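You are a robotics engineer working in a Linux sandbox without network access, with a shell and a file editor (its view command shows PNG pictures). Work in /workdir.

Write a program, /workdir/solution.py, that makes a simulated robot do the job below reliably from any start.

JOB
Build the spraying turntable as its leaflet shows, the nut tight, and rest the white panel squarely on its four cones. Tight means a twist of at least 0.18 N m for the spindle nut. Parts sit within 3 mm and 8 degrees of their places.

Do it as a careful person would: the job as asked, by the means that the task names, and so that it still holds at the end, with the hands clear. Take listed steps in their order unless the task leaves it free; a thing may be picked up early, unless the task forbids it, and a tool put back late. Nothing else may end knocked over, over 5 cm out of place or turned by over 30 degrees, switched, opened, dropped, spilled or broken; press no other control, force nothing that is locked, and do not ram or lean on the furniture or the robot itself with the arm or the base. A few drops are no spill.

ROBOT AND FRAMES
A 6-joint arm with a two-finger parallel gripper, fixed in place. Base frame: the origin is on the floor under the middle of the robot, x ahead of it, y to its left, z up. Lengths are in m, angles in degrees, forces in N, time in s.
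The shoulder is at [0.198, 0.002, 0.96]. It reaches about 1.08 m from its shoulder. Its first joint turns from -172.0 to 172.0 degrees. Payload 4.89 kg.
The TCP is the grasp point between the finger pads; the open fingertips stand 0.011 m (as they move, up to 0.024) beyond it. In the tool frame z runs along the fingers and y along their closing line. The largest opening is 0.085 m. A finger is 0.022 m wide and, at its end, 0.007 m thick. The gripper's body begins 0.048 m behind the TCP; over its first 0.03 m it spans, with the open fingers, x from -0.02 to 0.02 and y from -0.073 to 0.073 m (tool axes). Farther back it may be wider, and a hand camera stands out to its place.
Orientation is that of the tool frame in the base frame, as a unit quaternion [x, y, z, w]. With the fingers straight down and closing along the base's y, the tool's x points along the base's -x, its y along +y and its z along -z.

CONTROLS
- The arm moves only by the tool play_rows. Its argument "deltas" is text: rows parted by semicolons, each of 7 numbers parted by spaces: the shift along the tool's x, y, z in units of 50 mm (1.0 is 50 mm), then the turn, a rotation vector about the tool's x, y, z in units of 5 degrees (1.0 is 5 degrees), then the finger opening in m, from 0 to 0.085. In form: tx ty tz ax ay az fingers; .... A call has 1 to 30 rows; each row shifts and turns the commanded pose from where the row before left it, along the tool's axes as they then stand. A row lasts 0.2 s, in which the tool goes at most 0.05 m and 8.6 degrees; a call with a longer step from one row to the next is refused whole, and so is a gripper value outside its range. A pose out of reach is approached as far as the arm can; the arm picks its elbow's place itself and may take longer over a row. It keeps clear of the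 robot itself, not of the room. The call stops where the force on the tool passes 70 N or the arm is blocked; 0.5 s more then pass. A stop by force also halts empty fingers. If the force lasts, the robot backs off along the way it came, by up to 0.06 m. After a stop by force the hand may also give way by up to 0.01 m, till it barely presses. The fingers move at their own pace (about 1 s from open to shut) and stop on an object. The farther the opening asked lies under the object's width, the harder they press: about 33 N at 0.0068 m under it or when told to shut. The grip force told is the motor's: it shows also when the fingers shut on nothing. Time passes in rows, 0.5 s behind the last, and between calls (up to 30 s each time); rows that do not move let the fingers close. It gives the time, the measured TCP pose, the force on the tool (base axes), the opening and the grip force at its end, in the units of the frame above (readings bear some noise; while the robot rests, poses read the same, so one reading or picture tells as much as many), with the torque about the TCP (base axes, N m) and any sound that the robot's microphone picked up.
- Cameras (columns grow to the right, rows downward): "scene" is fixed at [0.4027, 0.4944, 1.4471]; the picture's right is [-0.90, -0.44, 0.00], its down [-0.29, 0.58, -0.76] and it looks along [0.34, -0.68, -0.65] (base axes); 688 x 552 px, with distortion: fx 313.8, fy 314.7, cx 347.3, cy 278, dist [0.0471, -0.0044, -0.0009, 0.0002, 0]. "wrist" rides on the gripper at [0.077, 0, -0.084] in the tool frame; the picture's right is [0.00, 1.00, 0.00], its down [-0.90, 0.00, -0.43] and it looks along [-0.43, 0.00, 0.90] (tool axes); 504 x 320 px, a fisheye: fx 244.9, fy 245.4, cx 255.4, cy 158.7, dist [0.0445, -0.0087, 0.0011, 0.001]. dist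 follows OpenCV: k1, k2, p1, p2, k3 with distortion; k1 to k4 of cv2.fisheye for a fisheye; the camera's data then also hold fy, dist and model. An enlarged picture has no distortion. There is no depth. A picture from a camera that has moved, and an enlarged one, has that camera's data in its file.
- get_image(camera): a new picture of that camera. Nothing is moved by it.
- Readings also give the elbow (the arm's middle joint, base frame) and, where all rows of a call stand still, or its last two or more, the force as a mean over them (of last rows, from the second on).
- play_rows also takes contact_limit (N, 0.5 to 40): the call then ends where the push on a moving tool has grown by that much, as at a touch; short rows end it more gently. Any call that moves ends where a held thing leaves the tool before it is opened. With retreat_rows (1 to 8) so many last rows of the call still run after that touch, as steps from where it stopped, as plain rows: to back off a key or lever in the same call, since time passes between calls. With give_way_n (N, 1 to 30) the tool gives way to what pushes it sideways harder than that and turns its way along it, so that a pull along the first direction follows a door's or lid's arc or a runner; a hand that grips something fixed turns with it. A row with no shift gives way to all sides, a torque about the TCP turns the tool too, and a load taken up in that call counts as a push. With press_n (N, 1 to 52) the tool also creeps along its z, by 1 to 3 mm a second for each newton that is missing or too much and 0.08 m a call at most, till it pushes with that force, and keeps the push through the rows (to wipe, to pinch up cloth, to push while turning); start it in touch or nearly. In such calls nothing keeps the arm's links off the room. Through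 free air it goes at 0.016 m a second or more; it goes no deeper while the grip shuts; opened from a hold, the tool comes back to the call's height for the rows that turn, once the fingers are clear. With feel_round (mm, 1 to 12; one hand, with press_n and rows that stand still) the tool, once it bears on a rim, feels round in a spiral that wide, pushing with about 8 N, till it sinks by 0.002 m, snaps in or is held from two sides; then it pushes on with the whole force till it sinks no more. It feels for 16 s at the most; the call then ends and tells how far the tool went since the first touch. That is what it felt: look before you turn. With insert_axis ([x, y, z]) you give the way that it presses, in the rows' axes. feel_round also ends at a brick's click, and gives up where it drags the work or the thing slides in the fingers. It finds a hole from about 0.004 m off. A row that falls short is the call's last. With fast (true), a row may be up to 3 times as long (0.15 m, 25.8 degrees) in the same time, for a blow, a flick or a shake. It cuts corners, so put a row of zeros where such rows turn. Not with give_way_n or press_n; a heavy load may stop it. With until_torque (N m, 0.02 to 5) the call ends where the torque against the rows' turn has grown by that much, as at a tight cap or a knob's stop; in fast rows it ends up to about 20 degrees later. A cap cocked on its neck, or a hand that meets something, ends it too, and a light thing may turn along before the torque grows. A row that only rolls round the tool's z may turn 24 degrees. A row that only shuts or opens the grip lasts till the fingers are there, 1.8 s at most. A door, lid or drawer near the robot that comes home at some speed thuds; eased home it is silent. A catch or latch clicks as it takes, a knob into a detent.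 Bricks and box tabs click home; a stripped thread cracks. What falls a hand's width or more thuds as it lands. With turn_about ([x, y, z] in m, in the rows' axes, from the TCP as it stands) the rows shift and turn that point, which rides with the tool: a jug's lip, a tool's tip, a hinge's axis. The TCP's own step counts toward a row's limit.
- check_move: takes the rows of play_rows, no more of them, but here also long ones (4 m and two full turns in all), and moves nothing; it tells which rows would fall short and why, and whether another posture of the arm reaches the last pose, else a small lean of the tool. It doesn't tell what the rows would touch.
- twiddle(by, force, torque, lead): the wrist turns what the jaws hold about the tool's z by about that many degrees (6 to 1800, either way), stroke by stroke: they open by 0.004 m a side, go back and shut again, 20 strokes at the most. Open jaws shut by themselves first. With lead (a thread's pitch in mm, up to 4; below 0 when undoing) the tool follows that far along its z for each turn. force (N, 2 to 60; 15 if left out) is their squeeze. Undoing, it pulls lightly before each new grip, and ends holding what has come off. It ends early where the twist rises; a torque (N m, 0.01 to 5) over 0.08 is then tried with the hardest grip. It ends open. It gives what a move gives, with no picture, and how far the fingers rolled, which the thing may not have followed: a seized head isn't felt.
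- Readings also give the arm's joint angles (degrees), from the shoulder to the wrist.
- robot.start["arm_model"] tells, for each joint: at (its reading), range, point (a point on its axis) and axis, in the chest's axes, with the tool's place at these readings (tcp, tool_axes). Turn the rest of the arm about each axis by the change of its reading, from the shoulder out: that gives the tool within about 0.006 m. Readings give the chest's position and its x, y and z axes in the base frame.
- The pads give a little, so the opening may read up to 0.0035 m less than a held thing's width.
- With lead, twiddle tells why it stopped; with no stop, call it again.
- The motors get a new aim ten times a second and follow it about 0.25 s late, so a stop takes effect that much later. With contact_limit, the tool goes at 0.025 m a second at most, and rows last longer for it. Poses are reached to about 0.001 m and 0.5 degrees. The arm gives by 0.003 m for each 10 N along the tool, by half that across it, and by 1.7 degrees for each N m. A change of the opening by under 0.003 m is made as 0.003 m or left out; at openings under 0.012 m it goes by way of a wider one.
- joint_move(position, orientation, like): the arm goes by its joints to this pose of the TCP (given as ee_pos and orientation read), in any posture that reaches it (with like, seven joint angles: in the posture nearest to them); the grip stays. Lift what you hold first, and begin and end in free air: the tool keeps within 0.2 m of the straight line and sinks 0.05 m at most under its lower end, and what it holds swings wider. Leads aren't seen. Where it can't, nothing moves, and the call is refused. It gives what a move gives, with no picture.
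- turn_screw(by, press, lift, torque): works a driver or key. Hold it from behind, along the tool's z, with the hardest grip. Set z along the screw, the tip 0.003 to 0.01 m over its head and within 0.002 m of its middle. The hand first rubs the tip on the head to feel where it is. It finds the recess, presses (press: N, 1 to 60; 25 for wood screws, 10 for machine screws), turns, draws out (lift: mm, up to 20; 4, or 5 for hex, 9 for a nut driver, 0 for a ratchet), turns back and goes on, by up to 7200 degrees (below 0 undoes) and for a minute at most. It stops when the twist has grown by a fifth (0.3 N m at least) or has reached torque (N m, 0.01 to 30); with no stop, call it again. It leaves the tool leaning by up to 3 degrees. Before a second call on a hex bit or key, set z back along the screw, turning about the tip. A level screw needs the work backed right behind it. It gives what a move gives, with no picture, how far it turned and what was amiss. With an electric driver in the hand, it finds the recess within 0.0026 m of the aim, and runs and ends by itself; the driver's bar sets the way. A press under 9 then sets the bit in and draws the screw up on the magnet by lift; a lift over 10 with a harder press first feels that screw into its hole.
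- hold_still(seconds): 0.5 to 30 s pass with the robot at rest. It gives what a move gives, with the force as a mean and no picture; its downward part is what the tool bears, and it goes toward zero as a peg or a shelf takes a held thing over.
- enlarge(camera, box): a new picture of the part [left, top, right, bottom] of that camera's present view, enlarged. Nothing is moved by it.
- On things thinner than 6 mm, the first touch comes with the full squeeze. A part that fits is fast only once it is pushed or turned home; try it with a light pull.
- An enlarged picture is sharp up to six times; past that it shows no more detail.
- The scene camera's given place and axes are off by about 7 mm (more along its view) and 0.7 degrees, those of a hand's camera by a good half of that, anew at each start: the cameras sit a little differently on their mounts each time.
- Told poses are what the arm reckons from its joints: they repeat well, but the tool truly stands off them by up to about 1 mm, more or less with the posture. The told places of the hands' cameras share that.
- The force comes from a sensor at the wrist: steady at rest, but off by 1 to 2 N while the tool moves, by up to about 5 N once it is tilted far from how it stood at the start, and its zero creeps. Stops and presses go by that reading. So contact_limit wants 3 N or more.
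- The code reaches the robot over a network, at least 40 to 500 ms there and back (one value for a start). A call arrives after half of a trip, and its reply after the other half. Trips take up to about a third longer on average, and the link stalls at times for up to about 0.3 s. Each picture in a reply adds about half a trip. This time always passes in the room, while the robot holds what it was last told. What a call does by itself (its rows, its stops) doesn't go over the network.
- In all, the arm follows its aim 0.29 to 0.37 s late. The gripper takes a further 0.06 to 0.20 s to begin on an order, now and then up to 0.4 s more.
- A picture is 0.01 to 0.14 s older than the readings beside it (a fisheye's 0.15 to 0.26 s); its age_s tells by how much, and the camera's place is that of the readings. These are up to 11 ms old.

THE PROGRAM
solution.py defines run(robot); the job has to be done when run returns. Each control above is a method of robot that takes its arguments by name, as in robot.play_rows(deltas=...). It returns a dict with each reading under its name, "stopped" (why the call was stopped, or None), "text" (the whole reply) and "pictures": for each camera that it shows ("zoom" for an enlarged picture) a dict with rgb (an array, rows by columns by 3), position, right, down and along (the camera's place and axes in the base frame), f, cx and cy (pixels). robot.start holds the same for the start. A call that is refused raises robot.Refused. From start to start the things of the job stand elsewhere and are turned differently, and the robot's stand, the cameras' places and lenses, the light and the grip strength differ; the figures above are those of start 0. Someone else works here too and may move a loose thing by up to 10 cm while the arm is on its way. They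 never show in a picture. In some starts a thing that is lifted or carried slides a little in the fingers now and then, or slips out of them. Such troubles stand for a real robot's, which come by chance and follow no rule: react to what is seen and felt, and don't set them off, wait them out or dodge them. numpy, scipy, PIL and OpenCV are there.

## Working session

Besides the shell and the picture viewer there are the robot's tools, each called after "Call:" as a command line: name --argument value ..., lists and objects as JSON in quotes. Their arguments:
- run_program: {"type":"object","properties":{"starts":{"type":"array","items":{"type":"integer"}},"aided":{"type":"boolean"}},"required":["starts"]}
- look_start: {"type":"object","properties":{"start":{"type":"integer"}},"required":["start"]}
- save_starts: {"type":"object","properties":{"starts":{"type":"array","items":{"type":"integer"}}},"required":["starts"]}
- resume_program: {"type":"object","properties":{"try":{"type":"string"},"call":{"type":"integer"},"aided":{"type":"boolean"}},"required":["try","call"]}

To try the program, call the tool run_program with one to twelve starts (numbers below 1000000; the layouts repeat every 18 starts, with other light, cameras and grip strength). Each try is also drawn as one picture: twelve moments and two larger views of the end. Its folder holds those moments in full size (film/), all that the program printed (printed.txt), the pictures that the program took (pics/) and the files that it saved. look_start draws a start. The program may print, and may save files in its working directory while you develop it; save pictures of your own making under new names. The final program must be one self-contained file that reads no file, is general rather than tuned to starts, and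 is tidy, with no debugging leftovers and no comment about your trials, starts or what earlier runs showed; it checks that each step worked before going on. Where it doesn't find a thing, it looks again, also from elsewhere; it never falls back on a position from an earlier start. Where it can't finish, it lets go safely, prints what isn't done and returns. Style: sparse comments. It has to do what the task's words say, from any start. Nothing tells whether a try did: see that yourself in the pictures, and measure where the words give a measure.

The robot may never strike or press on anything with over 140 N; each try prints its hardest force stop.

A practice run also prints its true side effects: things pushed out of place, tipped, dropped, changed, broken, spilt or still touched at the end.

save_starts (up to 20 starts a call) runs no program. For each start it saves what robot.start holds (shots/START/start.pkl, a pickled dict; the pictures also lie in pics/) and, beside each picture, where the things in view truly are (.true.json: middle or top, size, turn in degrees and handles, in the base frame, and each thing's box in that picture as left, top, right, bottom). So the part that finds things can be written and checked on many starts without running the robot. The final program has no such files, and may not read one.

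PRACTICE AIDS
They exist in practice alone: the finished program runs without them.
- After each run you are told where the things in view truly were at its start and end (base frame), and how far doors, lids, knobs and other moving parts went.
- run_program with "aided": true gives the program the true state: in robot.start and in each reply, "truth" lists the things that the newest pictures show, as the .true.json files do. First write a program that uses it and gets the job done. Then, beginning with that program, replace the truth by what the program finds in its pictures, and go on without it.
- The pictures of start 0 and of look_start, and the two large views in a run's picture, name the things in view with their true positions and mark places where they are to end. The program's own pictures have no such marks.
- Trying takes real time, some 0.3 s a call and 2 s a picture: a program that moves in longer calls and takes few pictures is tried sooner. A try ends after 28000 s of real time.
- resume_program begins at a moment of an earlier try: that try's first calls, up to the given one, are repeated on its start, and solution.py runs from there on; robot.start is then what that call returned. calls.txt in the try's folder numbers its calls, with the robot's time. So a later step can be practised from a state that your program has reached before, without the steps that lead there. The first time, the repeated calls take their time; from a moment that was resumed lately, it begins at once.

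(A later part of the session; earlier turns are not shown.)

View /workdir/o.png

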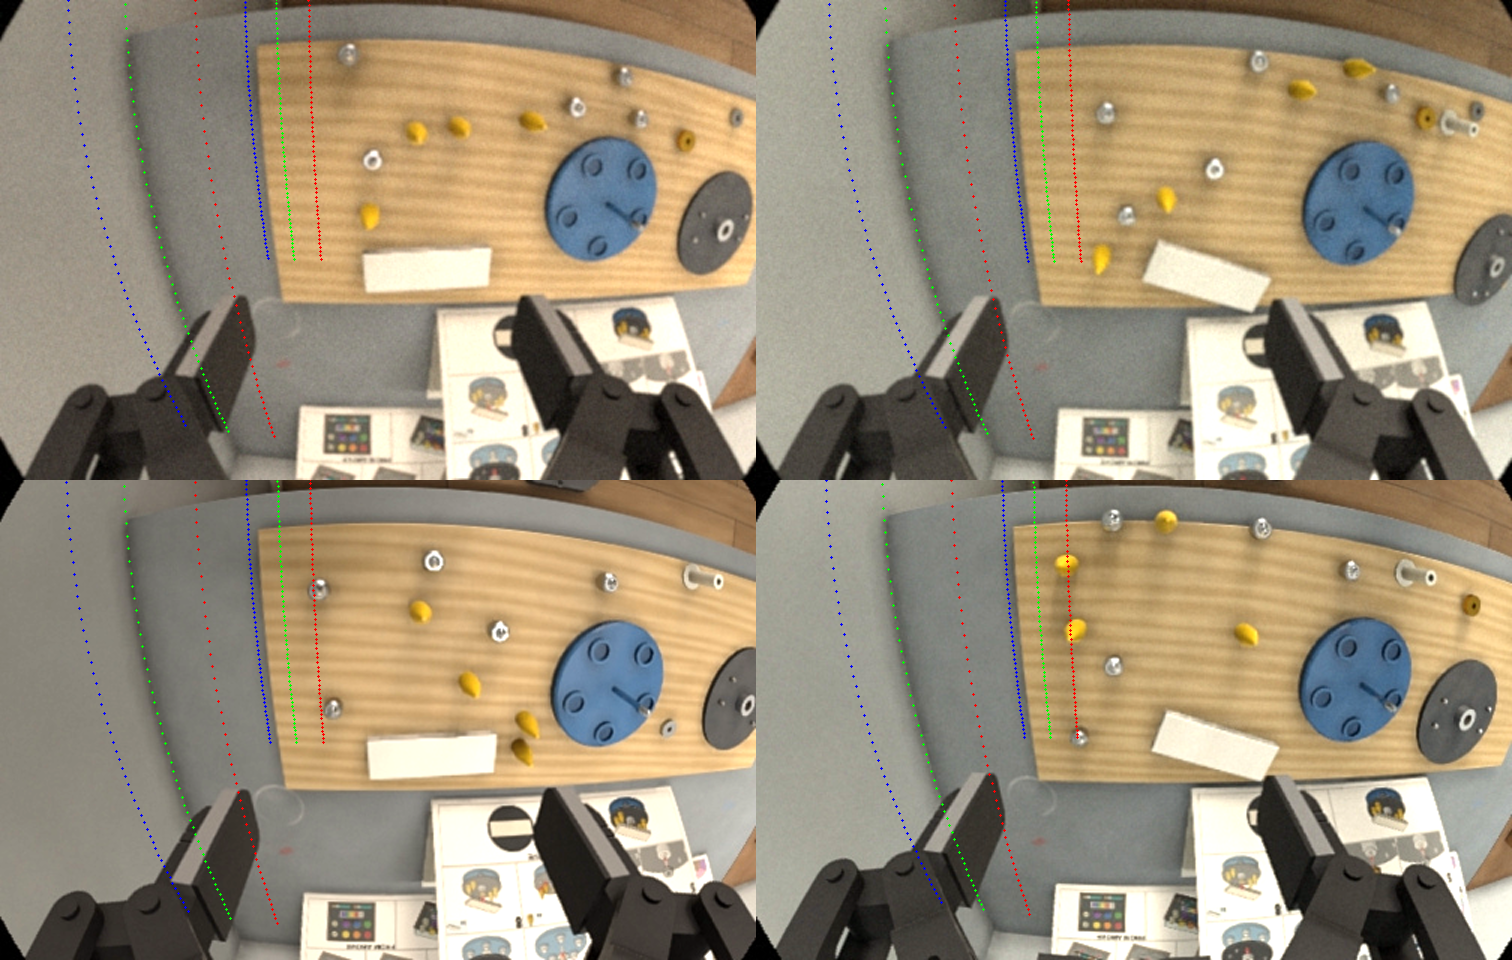

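```bash
cd /workdir && wc -l src/*.py && cat mk.sh nt.sh x_drop.tpl && cat src/a_geom.py src/b_vision.py
```

```text
  197 src/a_geom.py
  241 src/b_vision.py
  168 src/c_parts.py
  156 src/d_arm.py
  625 src/e_job.py
   53 src/z_dev.py
 1440 total
cd /workdir; cat src/[a-e]_*.py src/z_dev.py $1 > solution.py; python3 -m py_compile solution.py; date
# usage: nt.sh run_dir  -> only the unusual lines of the notes
awk '/^ *[0-9.]+ /{keep=($2!="survey" && $2!="hints")} keep' /workdir/runs/$1/notes.txt | grep -v " check \|^ *[0-9][0-9.]* \(measure\|gripped\|hold \|near\|down\|sits\|held  \|platter\|examine #\|BASE\|STOPPED\|twiddle.*None\)" | sed 's/\["stopped in row.*"\]//' | cut -c1-${2:-150}


# ---- practice harness: drops parts on purpose
DROP_KINDS, DROP_P, DROP_MAX, LAST = __ARGS__
class Clumsy:
    def __init__(self, robot):
        self._robot, self.left, self.count = robot, None, Counter()
        self.rng = np.random.default_rng(int(robot.start['pictures']['wrist']['rgb'].sum()) % 100003)
    def __getattr__(self, name):
        return getattr(self._robot, name)
    def play_rows(self, deltas, **options):
        if self.left is None or options or not DEV['job'].held:
            self.left = None
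            return self._robot.play_rows(deltas=deltas, **options)
        rows = [row.split() for row in deltas.split(';')]
        if self.left >= len(rows):
            self.left -= len(rows)
            return self._robot.play_rows(deltas=deltas)
        gap = rows[0][6]
        for row in rows[self.left:]:
            row[6] = '%.4f' % min(0.085, float(gap) + 0.018)
        note('DROP', DEV['job'].held.kind, self.left, len(rows))
        self.count[DEV['job'].held.kind] += 1
        self.left = None
        self._robot.play_rows(deltas='; '.join(' '.join(row) for row in rows))
        return dict(self._robot.play_rows(deltas='0 0 0 0 0 0 ' + gap), stopped='the held thing left the tool')
_pick = Job.pick
def _clumsy_pick(self, thing):
    _pick(self, thing)
    r = self.robot
    if thing.kind in DROP_KINDS and r.count[thing.kind] < DROP_MAX and tilt(thing.pose) < DEG and r.rng.random() < DROP_P:
        r.left = int(r.rng.integers(1, 13))
Job.pick = _clumsy_pick
_next = Job.next_step
Job.next_step = lambda self: None if LAST and not self.wanted(LAST) else _next(self)
_run2 = run
def run(robot):
    _run2(Clumsy(robot))
"""Builds the spraying turntable and rests the panel on its cones.

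Parts are found and measured by fitting their known edges to the hand camera's pictures.
"""
import contextlib
import functools
import itertools
from collections import Counter, namedtuple

import cv2
import numpy as np
from scipy.spatial.transform import Rotation

MM = 0.001
DEG = np.pi / 180
UP = np.array([0.0, 0.0, 1.0])
inv = np.linalg.inv
norm = np.linalg.norm


class Setback(Exception):
    """A part was missed or lost; the job goes on after a new look round."""


class Trouble(Exception):
    """A step that cannot be finished."""


# Geometry

def frame(pos=(0, 0, 0), turn=(0, 0, 0)):
    pose = np.eye(4)
    pose[:3, :3] = Rotation.from_rotvec(turn).as_matrix()
    pose[:3, 3] = pos
    return pose


def apply(pose, points):
    return np.asarray(points) @ pose[:3, :3].T + pose[:3, 3]


def shifted(pose, by):
    return frame(by) @ pose


def upright(pos, yaw=0.0):
    return frame(pos, (0, 0, yaw))


def hand(pos, yaw=0.0, lean=0.0):
    """Fingers down; a lean above 0 raises the camera's side."""
    return upright(pos, yaw) @ frame(turn=(0, np.pi + lean, 0))


def wrap(angle, period=2 * np.pi):
    return (angle + period / 2) % period - period / 2


def heading(pose):
    return np.arctan2(-pose[0, 1], pose[1, 1])


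def tilt(pose):
    return np.arccos(np.clip(pose[2, 2], -1, 1))


def tipped(pos, way, angle):
    return upright(pos, way) @ frame(turn=(0, angle, 0))


def apart(a, b):
    return norm(a[:2, 3] - b[:2, 3])


def circle(angles):
    return np.stack([np.cos(angles), np.sin(angles), np.zeros_like(angles)], -1)


def grid(half_x, half_y, step):
    xs, ys = (np.arange(-round(h / step), round(h / step) + 1) * step for h in (half_x, half_y))
    return np.array([(x, y, 0.0) for x in xs for y in ys])


def fingertip(gap):
    """How far the fingertips stand beyond the TCP."""
    return np.sqrt(0.05715 ** 2 - (gap / 2 - 0.0055) ** 2) - 0.0329


def sightlines(points, eye):
    rays = eye - points
    rays /= norm(rays, axis=1, keepdims=True)
    return points[:, None] + rays[:, None] * np.geomspace(0.7 * MM, 0.11, 36)[:, None]


class Turned:
    """Round bodies (x, y, [(radius, height), ...]) and their sharp rims (x, y, radius, height), in mm."""

    def __init__(self, bodies, rims):
        self.bodies = [(np.array([x, y, 0]) * MM, np.array(line) * MM) for x, y, line in bodies]
        self.radius = max(line[:, 0].max() for _, line in self.bodies)
        self.height = max(line[:, 1].max() for _, line in self.bodies)
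        self.step = np.clip(self.radius / 14, 0.9 * MM, 2.5 * MM)
        points, tangents = [], []
        for x, y, radius, height in np.array(rims) * MM:
            count = int(np.clip(2 * np.pi * radius / self.step, 24, 90))
            angles = np.linspace(0, 2 * np.pi, count, endpoint=False)
            points.append(circle(angles) * radius + (x, y, height))
            tangents.append(circle(angles + np.pi / 2))
        self.points, self.tangents = np.vstack(points), np.vstack(tangents)
        self.skin = np.vstack([centre + circle(np.linspace(0, 2 * np.pi, 8 + int(radius / MM))) * radius + UP * height
                               for centre, line in self.bodies for a, b in zip(line, line[1:])
                               for radius, height in np.linspace(a, b, 2 + int(norm(b - a) / (8 * MM)))])

    def holds(self, points):
        inside = np.zeros(points.shape[:-1], bool)
        for centre, line in self.bodies:
            radius = np.interp(points[..., 2], line[:, 1], line[:, 0], left=0, right=0)
            inside |= np.hypot(points[..., 0] - centre[0], points[..., 1] - centre[1]) < radius - 0.05 * MM
        return inside

    def edges(self, eye):
        points, tangents = [self.points], [self.tangents]
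        for centre, line in self.bodies:
            way = eye - centre
            for (r0, z0), (r1, z1) in zip(line, line[1:]):
                count = round(np.hypot(r1 - r0, z1 - z0) / self.step * norm(way[:2]) / norm(way))
                if z1 - z0 < 0.3 * MM or not count:
                    continue
                slope = (r0 + (r1 - r0) * (way[2] - z0) / (z1 - z0)) / norm(way[:2])
                if abs(slope) < 0.95:
                    share = (np.arange(count) + 0.5) / count
                    for out in circle(np.arctan2(way[1], way[0]) + np.array([-1, 1]) * np.arccos(slope)):
                        along = out * (r1 - r0) + UP * (z1 - z0)
                        points.append(centre + out * r0 + UP * z0 + share[:, None] * along)
                        tangents.append(np.tile(along / norm(along), (len(share), 1)))
        return np.vstack(points), np.vstack(tangents)


class Slab:
    """A block with eased edges, of which only the outline shows; sizes in mm."""

    def __init__(self, length, width, height, eased):
        self.half = np.array([length, width, height]) * MM / 2
        self.radius, self.height = norm(self.half[:2]), height * MM
        self.core = self.half - eased * MM
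        self.eased = eased * MM
        self.skin = np.vstack([grid(*self.half[:2], 4 * MM) + UP * level for level in (0, self.height)])

    def holds(self, points):
        return np.all(np.abs(points - UP * self.half[2]) < self.core, axis=-1)

    def edges(self, eye):
        eye = eye - UP * self.half[2]
        points, tangents = [], []
        for axis, *signs in itertools.product(range(3), (-1, 1), (-1, 1)):
            along, across = np.eye(3)[axis], [k for k in range(3) if k != axis]
            corner = np.zeros(3)
            corner[across] = signs * self.core[across]
            out = np.cross(along, eye - corner)
            out *= np.sign(out @ np.sign(corner)) / norm(out)
            if np.all(out[across] * signs >= 0):
                steps = np.linspace(-0.92, 0.92, int(self.core[axis] / (1.5 * MM)))[:, None]
                points.append(corner + out * self.eased + steps * along * self.core[axis])
                tangents.append(np.tile(along, (len(steps), 1)))
        return np.vstack(points) + UP * self.half[2], np.vstack(tangents)


def lathed(line, rims):
    return Turned([(0, 0, line)], [(0, 0, *rim) for rim in rims])


def platter(cones=(False,) * 4):
    """The platter, with a cone on each peg so marked."""
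    posts = [(x, y, [(11, 8), (11, 30.5), (2, 58.5)] if cone else [(4, 8), (4, 15), (2.9, 18.5)])
             for (x, y), cone in zip(PEGS, cones)]
    return Turned([(0, 0, [(90, 0), (90, 8), (18.2, 8.01), (18.2, 25)])] + posts,
                  [(0, 0, 90, 0), (0, 0, 90, 8), (0, 0, 18.2, 25), (0, 0, 9.3, 25)]
                  + [(x, y, *line[end]) for x, y, line in posts for end in (0, -1)])


SOCKETS = circle(np.arange(5) * 72 * DEG)[:, :2] * 60
PEGS = np.array([(60, 20), (-60, 20), (60, -20), (-60, -20)])
BASE = Turned([(0, 0, [(85, 0), (85, 13), (82, 16)]), (0, 0, [(4, 16), (4, 90), (3, 92)])]
              + [(x, y, [(15.5, 16), (15.5, 23)]) for x, y in SOCKETS],
              [(0, 0, 85, 13), (0, 0, 82, 16), (0, 0, 3, 92)]
              + [(x, y, radius, 23) for x, y in SOCKETS for radius in (11.2, 15.5)])
SHAPES = {
    'caster': lathed([(10, 0), (11, 1), (11, 18.4), (8.5, 21), (6.4, 21.1), (5.4, 22.7), (4, 23.8), (2.2, 24.65),
                      (0.1, 25)], [(10, 0), (11, 18.4), (8.5, 21), (6.5, 21)]),
    'bush': lathed([(17, 0), (17, 4), (9, 4.01), (9, 52)], [(17, 0), (17, 4), (9, 52), (4.45, 52)]),
    'platter': platter(),
    'collar': lathed([(14, 0), (14, 8)], [(14, 0), (14, 8), (4.45, 8)]),
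    'nut': lathed([(9, 0), (9, 4.99), (15, 5), (15, 14)], [(9, 0), (15, 5), (15, 14), (4.3, 14)]),
    'cone': lathed([(11, 0), (11, 22), (2, 50)], [(11, 0), (2, 50)]),
    'panel': Slab(160, 56, 15, 2),
}
FLAT = ('platter', 'panel')


# Seeing

class View:
    """A picture of the hand camera. `mount` is the shared correction of the camera's told place."""

    def __init__(self, picture, mount, tool, gap):
        self.lens = {key: picture.get(key) for key in ('f', 'fy', 'cx', 'cy', 'dist')}
        self.told = np.eye(4)
        self.told[:3, :3] = Rotation.from_matrix(
            np.column_stack([picture[key] for key in ('right', 'down', 'along')])).as_matrix()
        self.told[:3, 3] = picture['position']
        self.mount, self.tool, self.gap = mount, tool, gap
        self.rgb = picture['rgb']
        self.size = np.array(self.rgb.shape[1::-1])
        self.tones = cv2.GaussianBlur(np.log(self.rgb.astype(np.float32) + 10), (0, 0), 0.8)
        self.fields = {}

    @property
    def camera(self):
        return self.told @ self.mount

    @property
    def eye(self):
        return self.camera[:3, 3]

    def pixel(self, points):
        return project(self.lens, self.camera, points)

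    def rays(self, pixels):
        lens = self.lens
        flat = (pixels + 0.5 - (lens['cx'], lens['cy'])) / (lens['f'], lens['fy'] or lens['f'])
        if lens['dist'] is not None:
            flat = cv2.fisheye.undistortPoints(flat[None], np.eye(3), np.asarray(lens['dist'], float))[0]
        return np.column_stack([flat, np.ones(len(flat))]) @ self.camera[:3, :3].T

    def grain(self, point):
        """The size of a pixel at that point."""
        return (point - self.eye) @ self.camera[:3, 2] / self.lens['f']

    def shows(self, points, margin=3):
        pixels = self.pixel(points)
        to_tool = inv(self.tool)
        x, y, z = np.moveaxis(sightlines(apply(to_tool, points), apply(to_tool, self.eye)), -1, 0)
        behind = fingertip(self.gap) + MM - z
        beside = np.abs(y) - self.gap / 2
        fingers = (behind > 0) & (np.abs(x) < 12 * MM + 0.1 * behind) & (beside > 0) & (beside < 10 * MM + behind / 2)
        return np.all((pixels > margin) & (pixels < self.size - margin), axis=1) & ~fingers.any(axis=1)

    def sample(self, image, pixels):
        flat = pixels.reshape(-1, pixels.shape[-2], 2).astype(np.float32)
        values = cv2.remap(image, flat, None, cv2.INTER_LINEAR, borderMode=cv2.BORDER_REPLICATE)
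        return values.reshape(*pixels.shape[:-1], -1)

    def edges(self):
        return edge_field(self.tones, 0.02, sharp=True)

    def field(self, blur):
        blur = round(max(blur, 0.5), 1)
        if blur not in self.fields:
            self.fields[blur] = cv2.GaussianBlur(self.edges, (0, 0), blur)
        return self.fields[blur]


def edge_field(tones, faint, sharp=False):
    """Edge strength (0 to 1) times the cosine and sine of twice the edge normal's angle."""
    gx, gy = (cv2.Sobel(tones, cv2.CV_32F, *order) / 8 for order in ((1, 0), (0, 1)))
    twice = np.arctan2(2 * (gx * gy).sum(2), (gx * gx - gy * gy).sum(2))
    slope = np.sqrt((gx * gx + gy * gy).sum(2))
    if sharp:
        pixels = np.dstack(np.indices(slope.shape, np.float32)[::-1])
        across = 2.5 * circle(twice / 2)[..., :2]
        beside = [cv2.remap(slope, pixels + way, None, cv2.INTER_LINEAR) for way in (across, -across)]
        slope = np.maximum(slope - np.mean(beside, axis=0), 0)
    return circle(twice)[..., :2] * (slope ** 2 / (slope ** 2 + faint ** 2))[..., None]


def project(lens, camera, points):
    local = (np.asarray(points) - camera[:3, 3]) @ camera[:3, :3]
    if lens['dist'] is None:
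        flat = local[..., :2] / np.maximum(local[..., 2:], 1e-3)
    else:
        off = norm(local[..., :2], axis=-1, keepdims=True) + 1e-9
        angle = np.arctan2(off, local[..., 2:])
        flat = local[..., :2] / off * angle * np.polyval([*lens['dist'][::-1], 1], angle ** 2)
    return flat * (lens['f'], lens['fy'] or lens['f']) + (lens['cx'] - 0.5, lens['cy'] - 0.5)


def outline(shape, pose, view, covers=(), whole=False):
    """The shape's edge points that face the camera, and their normals in the picture."""
    eye = apply(inv(pose), view.eye)
    points, tangents = shape.edges(eye)
    seen = ~shape.holds(sightlines(points, eye)).any(axis=1)
    for cover, place in covers:
        to_cover = inv(place)
        seen &= ~cover.holds(sightlines(apply(to_cover @ pose, points), apply(to_cover, view.eye))).any(axis=1)
    if not whole:
        seen &= view.shows(apply(pose, points))
    points, tangents = points[seen], tangents[seen]
    along = view.pixel(apply(pose, points + tangents * 1e-4)) - view.pixel(apply(pose, points))
    return points, along[:, ::-1] * (1, -1) / (norm(along, axis=1, keepdims=True) + 1e-12)


def rate(shape, pose, view, shifts, step, covers=(), most=90):
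    """How well the picture's edges follow the shape's, for each shift of its pose."""
    points, normals = outline(shape, pose, view, covers, whole=True)
    if len(points) < 8:
        return np.zeros(len(shifts))
    some = np.linspace(0, len(points) - 1, min(most, len(points))).astype(int)
    nx, ny = normals[some].T
    pixels = view.pixel(apply(pose, points[some]) + shifts[:, None])
    field = view.sample(view.field(0.4 * step / view.grain(pose[:3, 3])), pixels)
    within = np.all((pixels > 1) & (pixels < view.size - 2), axis=-1)
    return (within * (field[..., 0] * (nx * nx - ny * ny) + field[..., 1] * 2 * nx * ny)).mean(axis=1)


def seek(shape, poses, view, shifts, step, covers=(), count=1, most=90):
    """The likeliest of the poses, each at its best shift."""
    rated = []
    for pose in poses:
        scores = rate(shape, pose, view, shifts, step, covers, most)
        rated.append((scores.max(), shifted(pose, shifts[scores.argmax()])))
    return [pose for _, pose in sorted(rated, key=lambda entry: -entry[0])[:count]]


class Trace:
    """The picture's edges that lie within `reach` of the shape's."""

    def __init__(self, shape, pose, view, reach, covers=()):
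        self.view, self.grain = view, view.grain(apply(pose, UP * shape.height / 2))
        self.points, self.normals = outline(shape, pose, view, covers)
        self.pixels = view.pixel(apply(pose, self.points))
        self.weights = np.zeros(len(self.points))
        if not len(self.points):
            return
        span = max(2.0, reach / self.grain)
        steps = np.arange(-round(2 * span) - 2, round(2 * span) + 3) / 2
        lines = self.pixels[:, None] + self.normals[:, None] * steps[:, None]
        aside = (self.normals[:, ::-1] * (1, -1))[:, None]
        tones = np.mean([view.sample(view.tones, lines + aside * k) for k in (-2, -1, 0, 1, 2)], axis=0)
        slopes = norm(tones[:, 2:] - tones[:, :-2], axis=2)
        before, peak, after = slopes[:, :-2], slopes[:, 1:-1], slopes[:, 2:]
        steps = steps[2:-2]
        peaks = peak * (peak >= before) * (peak >= after)
        best = np.arange(len(peak)), np.argmax(peaks * np.exp(-(steps / span) ** 2), axis=1)
        bend = np.minimum(before[best] - 2 * peak[best] + after[best], -1e-9)
        offsets = steps[best[1]] + np.clip((before[best] - after[best]) / bend / 4, -0.5, 0.5)
        self.pixels = self.pixels + self.normals * offsets[:, None]
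        self.weights = peaks[best] ** 2 / (peaks[best] ** 2 + 0.03 ** 2)

    def misses(self, pose):
        return ((self.view.pixel(apply(pose, self.points)) - self.pixels) * self.normals).sum(axis=1) * self.grain

    def match(self, pose):
        """The share of the edges that the picture bears out, with all directions counting alike."""
        if len(self.points) < 10:
            return 0.0
        hits = self.weights * np.exp(-(self.misses(pose) / max(0.25 * MM, self.grain)) ** 2)
        return np.average(hits, weights=1 / ((self.normals @ self.normals.T) ** 4).sum(axis=1))


def solve(misses, weights, values, spread, outlier):
    """Robust least squares; `spread` says how far each value is expected to stray from zero."""
    free = np.flatnonzero(spread)
    values = values.copy()
    for _ in range(4):
        now = misses(values)
        slopes = np.column_stack([(misses(values + 1e-6 * np.eye(len(values))[k]) - now) / 1e-6 for k in free])
        trust = weights / (1 + (now / outlier) ** 2) / (0.5 * MM) ** 2
        prior = 1 / spread[free] ** 2
        values[free] -= np.linalg.solve(slopes.T @ (slopes * trust[:, None]) + np.diag(prior),
                                        slopes.T @ (trust * now) + prior * values[free])
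    return values


def fit(shape, guess, views, shift, turn=(0, 0, 0), reach=2 * MM, covers=(), axes=np.eye(3)):
    """Refines a pose, with the expected errors `shift` (mm) and `turn` (degrees) along `axes`.

    Returns the pose and its match in the view that agrees least.
    """
    pivot = np.eye(4)
    pivot[:3, :3], pivot[:3, 3] = axes, apply(guess, UP * shape.height / 2)
    rest = inv(pivot) @ guess
    spread = np.r_[np.multiply(shift, MM), np.multiply(turn, DEG)]
    values = np.zeros(6)

    def posed(change):
        return pivot @ frame(change[:3], change[3:]) @ rest

    def misses(change):
        pose = posed(change)
        return np.concatenate([trace.misses(pose) for trace in traces])

    for span in np.geomspace(reach, 0.4 * MM, 4):
        traces = [Trace(shape, posed(values), view, span, covers) for view in views]
        weights = np.concatenate([trace.weights for trace in traces])
        if len(weights) < 20:
            return guess, 0.0
        values = solve(misses, weights, values, spread, max(span, traces[0].grain) / 3)
    return posed(values), min(trace.match(posed(values)) for trace in traces)


def blue_disc(view):
    """The rough middle of the base's foot, from the bluest round patch and its size, or None."""
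    blueness = view.tones[..., 2] - view.tones[..., 0]
    found = []
    for level in np.arange(1.0, -0.3, -0.06):
        mask = cv2.morphologyEx((blueness > level).astype(np.uint8), cv2.MORPH_OPEN, np.ones((3, 3)))
        for patch in cv2.findContours(mask, cv2.RETR_EXTERNAL, cv2.CHAIN_APPROX_NONE)[0]:
            rays = view.rays(patch[:, 0].astype(float))
            if len(patch) < 60 or rays[:, 2].max() > -0.2:
                continue
            rim = (rays[:, :2] / -rays[:, 2:]).astype(np.float32)
            middle, radius = cv2.minEnclosingCircle(rim)
            drop = BASE.radius / np.sqrt(cv2.contourArea(cv2.convexHull(rim)) / np.pi + 1e-9)
            if cv2.contourArea(rim) > 0.8 * np.pi * radius ** 2 and drop < 0.7:
                found.append(view.eye + drop * np.array([*middle, -1]) - UP * 12 * MM)
    same = [place for place in found if norm(place - found[0]) < 0.05]
    return np.median(same, axis=0) if same else None


def calibrate(sightings, mount):
    """Corrects `mount` from views of the base, each with its own fitted pose; returns the base's pose."""
    traces = [Trace(BASE, pose, view, 0.6 * MM) for view, pose in sightings]
    first, old = sightings[0][1], mount.copy()

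    def misses(values):
        mount[:] = old @ frame(values[:3], values[3:6])
        pose = first @ frame(values[6:9], values[9:])
        return np.concatenate([trace.misses(pose) for trace in traces])

    spread = np.r_[np.full(3, 8 * MM), np.full(3, DEG), np.full(3, 20 * MM), np.full(3, 3 * DEG)]
    values = np.zeros(12)
    for outlier in (10 * MM, MM, 0.3 * MM):
        values = solve(misses, np.concatenate([trace.weights for trace in traces]), values, spread, outlier)
    if np.median(np.abs(misses(values))) > 0.5 * MM:
        mount[:] = old
        return None
    return first @ frame(values[6:9], values[9:])
```

```bash
cd /workdir && cat src/c_parts.py
```

```text
# Telling the parts

Palette = namedtuple('Palette', 'board base')
SURE = 0.55
TILTS = {'caster': (25, 50, 70, 90, 115, 140, 175), 'bush': (25, 99), 'platter': (8, 18), 'collar': (20, 40, 65, 90),
         'nut': (20, 40, 65, 90, 140, 175), 'cone': (25, 90, 108), 'panel': (12,)}


class Thing:
    """A part at a pose, and how well the pictures matched it."""

    def __init__(self, kind, pose, match=0.0):
        self.kind, self.shape, self.pose, self.match = kind, SHAPES[kind], pose, match

    @property
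    def middle(self):
        return apply(self.pose, UP * self.shape.height / 2)

    @property
    def skin(self):
        return apply(self.pose, self.shape.skin)

    def touches(self, other):
        """Whether the two would overlap, and so cannot both be real."""
        return any(a.shape.holds(apply(inv(a.pose), b.middle + grid(6 * MM, 6 * MM, 6 * MM))).any()
                   or norm(a.middle - b.middle) < 18 * MM for a, b in ((self, other), (other, self)))

    def tidied(self):
        """The same part, right way up if both faces are alike and with a round one's y axis level."""
        pose, centre = self.pose, frame(UP * self.shape.height / 2)
        if self.kind in ('collar', 'panel') and pose[2, 2] < 0:
            pose = pose @ centre @ frame(turn=(np.pi, 0, 0)) @ inv(centre)
        if tilt(pose) < 4 * DEG:
            pose = upright(self.middle, heading(pose) * (self.kind in FLAT)) @ inv(centre)
        elif self.kind not in FLAT:
            pose = tipped(pose[:3, 3], np.arctan2(pose[1, 2], pose[0, 2]), tilt(pose))
        return Thing(self.kind, pose, self.match)


def of_kind(kind, things):
    return [thing for thing in things if thing.kind == kind]


def likeliest(things, count=1):
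    return sorted(things, key=lambda thing: -thing.match)[:count]


def distinct(things):
    kept = []
    for thing in sorted(things, key=lambda thing: (thing.kind not in FLAT, -thing.match)):
        if not any(thing.touches(other) for other in kept):
            kept.append(thing)
    return kept


def colour_suits(kind, pose, view, palette):
    """The tones of the board and the base in `palette` stand in for a white balance."""
    shape = SHAPES[kind]
    points, _ = outline(shape, pose, view, whole=True)
    hull = cv2.convexHull(view.pixel(apply(pose, points)).astype(np.float32))[:, 0]
    middle = (hull.min(axis=0) + hull.max(axis=0)) / 2
    tones = view.sample(view.tones, middle + (hull - middle) * np.array([0.2, 0.45, 0.7])[:, None, None])
    if np.percentile((tones - palette.base) @ (1, 0, -1), 75) < 0.17:
        return False
    _, green, blue = np.median(tones[-1], axis=0)
    yellow = green - blue - palette.board @ (0, 1, -1)
    if kind in ('cone', 'nut'):
        return yellow > 0.12 or (kind == 'nut' and green > np.log(250))
    if kind == 'panel':
        out = circle(np.arange(4) * 90 * DEG)[:, None]
        sides = (out + np.cross(UP, out) * np.linspace(-0.7, 0.7, 5)[:, None] + UP) * shape.half
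        beside = view.sample(view.tones, view.pixel(apply(pose, sides + out * 14 * MM)))[..., 2]
        return yellow < -0.05 and blue > np.median(beside, axis=1).max() + 0.05
    return yellow < 0.2


def busy_spots(view, level):
    """Places at that height where edges of many directions meet, as they do on any small part."""
    field = edge_field(cv2.GaussianBlur(view.tones, (0, 0), 1), 0.07)
    ahead = view.rays(view.size[None] / 2)[0]
    blur = 7 * MM / view.grain(view.eye + ahead * (level - view.eye[2]) / ahead[2])
    busy = cv2.GaussianBlur(norm(field, axis=2), (0, 0), blur) - norm(cv2.GaussianBlur(field, (0, 0), blur), axis=2)
    peaks = (busy > 0.12) & (busy == cv2.dilate(busy, np.ones((int(4 * blur) | 1,) * 2)))
    pixels = np.argwhere(peaks)[:, ::-1].astype(float)
    if not len(pixels):
        return []
    rays = view.rays(pixels)
    spots = view.eye + rays * (level - view.eye[2]) / rays[:, 2:]
    return [spot for spot in spots if view.shows(spot + grid(15 * MM, 15 * MM, 15 * MM)).all()]


def on_ray(shape, view, spot, floor, attitude=np.eye(4)):
    """The shape resting on the floor in that attitude, with its middle on the camera's ray to the spot."""
    pose = attitude @ frame(-UP * shape.height / 2)
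    level = floor - apply(pose, shape.skin)[:, 2].min()
    return shifted(pose, view.eye + (spot - view.eye) * (level - view.eye[2]) / (spot[2] - view.eye[2]))


def standing_part(kinds, view, spot, floor, palette):
    """The small part that stands at the spot, as a list of one or none."""
    found = []
    for kind in kinds:
        shape = SHAPES[kind]
        guess, = seek(shape, [on_ray(shape, view, spot, floor)], view, grid(0.016, 0.016, 1.2 * MM), 1.2 * MM)
        if colour_suits(kind, guess, view, palette):
            found.append(Thing(kind, *fit(shape, guess, [view], (2, 2, 1))))
    return [thing for thing in likeliest(found) if thing.match > SURE]


def part_anyhow(kind, views, spot, floor, palette, covers=()):
    """The part near the spot in whatever attitude fits the views best, as a list of one or none."""
    shape, first, guesses, found = SHAPES[kind], views[0], [], []
    size = max(shape.radius, shape.height / 2)
    step = size / 25 + 0.6 * MM
    spins = np.arange(0, 180, 8) * DEG if kind in FLAT else [0.0]
    for angle in np.array([0, *TILTS[kind]]) * DEG:
        ways = np.arange(0, 360 if angle else 1, 90 if kind in FLAT else 10) * DEG
        poses = [on_ray(shape, first, spot, floor, upright((0, 0, 0), spin) @ frame(turn=circle(way) * angle))
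                 for spin in spins for way in ways]
        guesses += seek(shape, poses, first, grid(*[size / 2 + 0.01] * 2, step), step, count=3 * len(views), most=60)
    for pose in guesses:
        pose, match = fit(shape, pose, [first], (3, 3, 3), (8, 8, 8), 1.5 * step, covers)
        if len(views) > 1:
            ray = apply(pose, UP * shape.height / 2) - first.eye
            pose, = seek(shape, [pose], views[1], ray / norm(ray) * np.arange(-45, 20)[:, None] * MM, 2 * MM, covers)
            for reach in (2 * step, step):
                pose, match = fit(shape, pose, views, (3, 3, 3), (8, 8, 8), reach, covers)
        if match > 0.2 and colour_suits(kind, pose, first, palette):
            found.append(Thing(kind, pose, match).tidied())
    return likeliest(found)


def part_in_hand(held, view):
    """The held part as the view shows it: first allowing for the fingers' play, then a slide, then a swivel."""
    shape, was, axes = held.shape, view.tool @ held.pose, view.tool[:3, :3]
    pad = frame(apply(view.tool, UP * 0.015))
    swivelled = [pad @ frame(turn=axes[:, 1] * angle * DEG) @ inv(pad) @ was for angle in range(-40, 41, 5)]
    best = Thing(held.kind, held.pose, 0.0)
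    for poses, sideways, down in (([was], 0, [0]), ([was], 2, range(-3, 17)), (swivelled, 8, range(-8, 15))):
        shifts = np.vstack([grid(sideways * MM, 3 * MM, MM) + UP * depth * MM for depth in down]) @ axes.T
        guesses = seek(shape, poses, view, shifts, MM, count=4, most=120)
        pose, match = max((fit(shape, guess, [view], (1, 1.5, 1.5), (0.5, 1 + sideways / 2, 1.5), axes=axes)
                           for guess in guesses), key=lambda entry: entry[1])
        if match > best.match + 0.05:
            best = Thing(held.kind, inv(view.tool) @ pose, match)
        if best.match > held.match - 0.08:
            break
    return best


def flat_parts(kind, view, places, palette):
    """Candidates for the platter or the panel among the places."""
    shape, middle = SHAPES[kind], places.mean(axis=0)
    yaws = np.arange(0, 180, 6) * DEG if kind == 'panel' else [0.0]
    scores = np.array([rate(shape, upright(middle, yaw), view, places - middle, 5 * MM, most=60) for yaw in yaws])
    found = []
    for _ in range(4):
        turn, place = np.unravel_index(scores.argmax(), scores.shape)
        scores[:, norm(places - places[place], axis=1) < 0.04] = -1
        spins = np.arange(-4, 5, 2) if kind == 'panel' else np.arange(0, 180, 5)
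        guess, = seek(shape, [upright(places[place], yaws[turn] + spin * DEG) for spin in spins], view,
                      grid(6 * MM, 6 * MM, 2 * MM), 2 * MM, most=150)
        pose, match = fit(shape, guess, [view], (4, 4, 0), (0, 0, 3), 3 * MM)
        if match > 0.4 and colour_suits(kind, pose, view, palette):
            found.append(Thing(kind, pose, match))
    return found
```

```bash
cd /workdir && cat src/d_arm.py src/z_dev.py off.py
```

```text
# Moving

def hand_boxes(gap):
    """The hand as boxes (middles and half sizes) in the tool frame."""
    side, tip = gap / 2 / MM, fingertip(gap) / MM
    spans = [((-20, 20), (-73, 73), (-95, -48)),
             ((-40, 40), (-42, 42), (-190, -85)),
             ((-55, 55), (-55, 55), (-300, -190)),
             ((62, 98), (-16, 16), (-125, -78)),
             ((-57, -35), (-20, 20), (-125, -84))]
    for sign in (-1, 1):
        for width, thick, low, high in ((11, 8, 0, 7), (11, 14, 7, 38), (19, 40, 38, 72)):
            spans.append(((-width, width), sorted((sign * side, sign * (side + thick))), (tip - high, tip - low)))
    spans = np.array(spans) * MM
    return spans.mean(axis=2), np.ptp(spans, axis=2) / 2


def hand_corners(gap):
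    middles, halves = hand_boxes(gap)
    return (middles[:, None] + halves[:, None] * list(itertools.product((-1, 1), repeat=3))).reshape(-1, 3)


def clearance(tool, gap, points):
    middles, halves = hand_boxes(gap)
    local = apply(inv(tool), points)
    local = local[(np.abs(local[:, :2]).max(axis=1) < 0.11) & (local[:, 2] < 0.04)]
    return norm(np.maximum(np.abs(local[:, None] - middles) - halves, 0), axis=2).min(initial=1.0)


class Arm:
    """Rows add to the commanded pose, so that is tracked here as `aim`."""

    OPEN = 0.085
    REACH = 0.903
    WRIST = 0.242
    GIVE = 0.35 * MM

    def __init__(self, robot):
        self.robot, self.state = robot, robot.start
        self.aim, self.gap = self.pose, self.OPEN
        self.mount = np.eye(4)
        self.fisheye = View(robot.start['pictures']['wrist'], self.mount, self.pose, self.gap)
        self.shoulder = np.add(robot.start['chest position'], robot.start['arm_model']['point'][0])

    @property
    def pose(self):
        return frame(self.state['ee_pos'], Rotation.from_quat(self.state['orientation']).as_rotvec())

    @property
    def opening(self):
        return self.state['finger_gap']

    def overreach(self, pose):
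        return norm(apply(pose, -UP * self.WRIST) - self.shoulder) - self.REACH

    def within_reach(self, pose):
        """The pose, drawn level towards the robot as far as needed."""
        for _ in range(4):
            inward = (self.shoulder - pose[:3, 3]) * (1, 1, 0)
            pose = shifted(pose, inward / norm(inward) * max(0.0, self.overreach(pose)))
        return pose

    def wrist_height(self, pose):
        """The height of the forearm's end, which dips when the hand points outwards."""
        wrist = apply(pose, -UP * self.WRIST)
        outward = (wrist - self.shoulder) * (1, 1, 0)
        return wrist[2] - 0.1 * max(0.0, np.sin(np.arctan2(pose[:3, 2] @ outward / norm(outward), -pose[2, 2])))

    def steps(self, start, end, pace, eased=False, swing=8 * DEG):
        """Poses along a straight line, turning the way that the last joint allows."""
        bearing = self.state['joint angles'][0] * DEG
        yaws = [bearing + wrap(heading(pose) - bearing) for pose in (start, end)]
        leans = [Rotation.from_matrix((upright((0, 0, 0), -yaw) @ pose)[:3, :3]) for yaw, pose in zip(yaws, (start, end))]
        lean = (leans[1] * leans[0].inv()).as_rotvec()
        length = max(norm(end[:3, 3] - start[:3, 3]) / pace, (abs(yaws[1] - yaws[0]) + norm(lean)) / swing)
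        count = max(1, int(np.ceil(length * (1.5 if eased else 1))))
        for share in np.arange(1, count + 1) / count:
            if eased:
                share = share * share * (3 - 2 * share)
            pos = start[:3, 3] + share * (end[:3, 3] - start[:3, 3])
            turn = Rotation.from_rotvec(lean * share) * leans[0]
            yield upright(pos, yaws[0] + share * (yaws[1] - yaws[0])) @ frame(turn=turn.as_rotvec())

    def path(self, goals, *pacing):
        poses = [self.aim]
        for goal in goals:
            poses += self.steps(poses[-1], goal, *pacing)
        return poses

    def rows(self, poses):
        rows = []
        for step in (inv(a) @ b for a, b in zip(poses, poses[1:])):
            turn = Rotation.from_matrix(step[:3, :3]).as_rotvec(degrees=True)
            rows.append(' '.join(f'{value:.5f}' for value in (*step[:3, 3] / 0.05, *turn / 5, self.gap)))
        return '; '.join(rows)

    def can_move(self, *goals):
        reply = self.robot.check_move(deltas=self.rows(self.path(goals, 0.2, False, 45 * DEG)))
        note('check', reply['text'][:400])
        return 'every row is in reach' in reply['text']

    def move(self, *goals, gap=None, **options):
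        """Goes through the poses in straight lines; False if it was stopped on the way."""
        self.gap = self.gap if gap is None else gap
        poses = self.path(goals, 0.045, not options)
        for first in range(0, len(poses) - 1, 30):
            leg = poses[first:first + 31]
            self.state = self.robot.play_rows(deltas=self.rows(leg), **options)
            self.aim = leg[-1]
            if self.state['stopped'] or norm(self.pose[:3, 3] - self.aim[:3, 3]) > 12 * MM:
                self.halted(leg)
                return False
        return True

    def halted(self, leg):
        """After a stop the commanded pose lies on the rows' line, as far along as the tool got."""
        line = [pose for a, b in zip(leg, leg[1:]) for pose in self.steps(a, b, 0.25 * MM)]
        here = self.pose
        self.aim = min(line, key=lambda pose: norm(pose[:3, 3] - here[:3, 3]))
        if norm(self.aim[:3, 3] - here[:3, 3]) > 3 * MM:
            self.aim = here

    def grip(self, gap):
        self.move(self.aim, gap=gap)

    def press(self, force, **options):
        """Pushes along the fingers for a moment, then takes the push off."""
        self.move(*[self.aim] * 8, press_n=force, **options)
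        self.aim = self.pose @ frame(UP * force * self.GIVE)
        self.move(self.pose)

    def rest(self, seconds=0.5):
        """Comes to rest in free air, so that the next move makes up for this one's error."""
        self.state = self.robot.hold_still(seconds=seconds)
        self.aim = self.pose

    def look(self):
        return View(self.robot.get_image(camera='wrist')['pictures']['wrist'], self.mount, self.pose, self.opening)

    def zoom(self, points):
        """An enlarged picture that holds the points."""
        camera = self.pose @ inv(self.fisheye.tool) @ self.fisheye.camera
        size = self.fisheye.size
        pixels = np.clip(project(self.fisheye.lens, camera, points), 0, size)
        middle = (pixels.min(axis=0) + pixels.max(axis=0)) / 2
        half = np.maximum(np.ptp(pixels, axis=0) / 2, 20)
        box = np.r_[np.maximum(middle - half, 0), np.minimum(middle + half, size)]
        reply = self.robot.enlarge(camera='wrist', box=[int(round(edge)) for edge in box])
        return View(reply['pictures']['zoom'], self.mount, self.pose, self.opening)

    def close_up(self, thing, margin):
        ring = circle(np.arange(12) * 30 * DEG) * (thing.shape.radius + margin)
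        ends = min(margin, 6 * MM)
        return self.zoom(apply(thing.pose, np.vstack([ring - UP * ends, ring + UP * (thing.shape.height + ends)])))


# ---- development only
import pickle, traceback, os, time
LOG, MARKS, DEV = [], [], {}
def fmt(x):
    if isinstance(x, Thing):
        return '\n    %s %s %.2f' % (x.kind, fmt(x.pose), x.match)
    if isinstance(x, np.ndarray) and x.shape == (4, 4):
        return '[%.1f %.1f %.1f | ' % tuple(x[:3, 3] * 1000) + '%.1f %.1f %.1f]' % tuple(Rotation.from_matrix(x[:3, :3]).as_rotvec(degrees=True))
    if isinstance(x, np.ndarray) and x.shape == (3,):
        return '(%.2f %.2f %.2f)' % tuple(x * 1000)
    if isinstance(x, (float, np.floating)):
        return '%.4g' % x
    return str(x)
def note(*a, seen=None):
    arm = DEV.get('arm')
    tag = ''
    if seen:
        view, shape, pose = seen
        im = cv2.convertScaleAbs(view.rgb[:, :, ::-1], alpha=min(2.5, 130 / view.rgb.mean()))
        for u, v in view.pixel(apply(pose, outline(shape, pose, view)[0])):
            cv2.circle(im, (int(u * 16), int(v * 16)), 12, (0, 0, 255), -1, cv2.LINE_AA, 4)
        MARKS.append(0); tag = '#%d' % len(MARKS)
        cv2.putText(im, tag + ' ' + str(a[0]), (5, 20), 0, 0.7, (255, 255, 0), 2)
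        cv2.imwrite('m%03d.jpg' % len(MARKS), im)
        tag += ' v%d' % getattr(view, 'index', -1)
    with open('notes.txt', 'a') as f:
        print('%6.1f' % (arm.state['clock'] if arm else 0), *[fmt(x) for x in a], tag, file=f)
def sounds(arm):
    return [l for l in arm.state['text'].split('\n') if not l.startswith(('clock', 'ee_pos', 'orientation', 'force', 'mean force', 'ft_torque', 'finger_gap', 'grip_force', 'joint', 'elbow', 'chest'))]
_vinit = View.__init__
def _logged(self, picture, mount, tool, gap):
    _vinit(self, picture, mount, tool, gap)
    self.index = len(LOG)
    p = {k: v for k, v in picture.items() if k != 'rgb'}
    p['jpg'] = cv2.imencode('.jpg', picture['rgb'], [cv2.IMWRITE_JPEG_QUALITY, 97, cv2.IMWRITE_JPEG_SAMPLING_FACTOR, cv2.IMWRITE_JPEG_SAMPLING_FACTOR_444])[1]
    LOG.append(('', p, tool, gap, None))
View.__init__ = _logged
_jinit = Job.__init__
def _job(self, robot):
    _jinit(self, robot); DEV['arm'] = self.arm; DEV['job'] = self
Job.__init__ = _job
_run = run
def run(robot):
    t0 = time.process_time()
    try:
        _run(robot)
    except BaseException:
        note(traceback.format_exc())
    job = DEV['job']
    pickle.dump(dict(log=LOG, mount=job.arm.mount, base=job.base, wood=job.palette and tuple(job.palette)), open('log.pkl', 'wb'))
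    print('cpu %.0f' % (time.process_time() - t0), 'built', len(job.built))
import pickle, glob, sys, time
from mont import mont
import numpy as np
np.set_printoptions(suppress=True, precision=2, linewidth=200)
for f in sorted(glob.glob('/workdir/src/[abcd]_*.py')): exec(open(f).read())
def load(run):
    d=pickle.load(open(glob.glob(f'/workdir/runs/{run}/log.pkl')[0],'rb'))
    def view(i):
        _,p,tool,gap,_=d['log'][i]
        return View(dict(p,rgb=cv2.imdecode(p['jpg'],1)),d['mount'],tool,gap)
    d['view']=view
    if isinstance(d['wood'],tuple): d['wood']=Palette(*d['wood'])
    return d
def draw(view,items=(),gain=None,covers=()):
    g=gain or min(2.5,140/view.rgb.mean())
    im=cv2.convertScaleAbs(view.rgb[:,:,::-1],alpha=g)
    for shape,pose in items:
        P,_=outline(shape,pose,view,covers)
        for u,v in view.pixel(apply(pose,P)): cv2.circle(im,(int(u*16),int(v*16)),8,(0,0,255),-1,cv2.LINE_AA,4)
    return im

def fmt(x):
    return '[%.2f %.2f %.2f | ' % tuple(x[:3, 3] * 1000) + '%.2f %.2f %.2f]' % tuple(Rotation.from_matrix(x[:3, :3]).as_rotvec(degrees=True))
```

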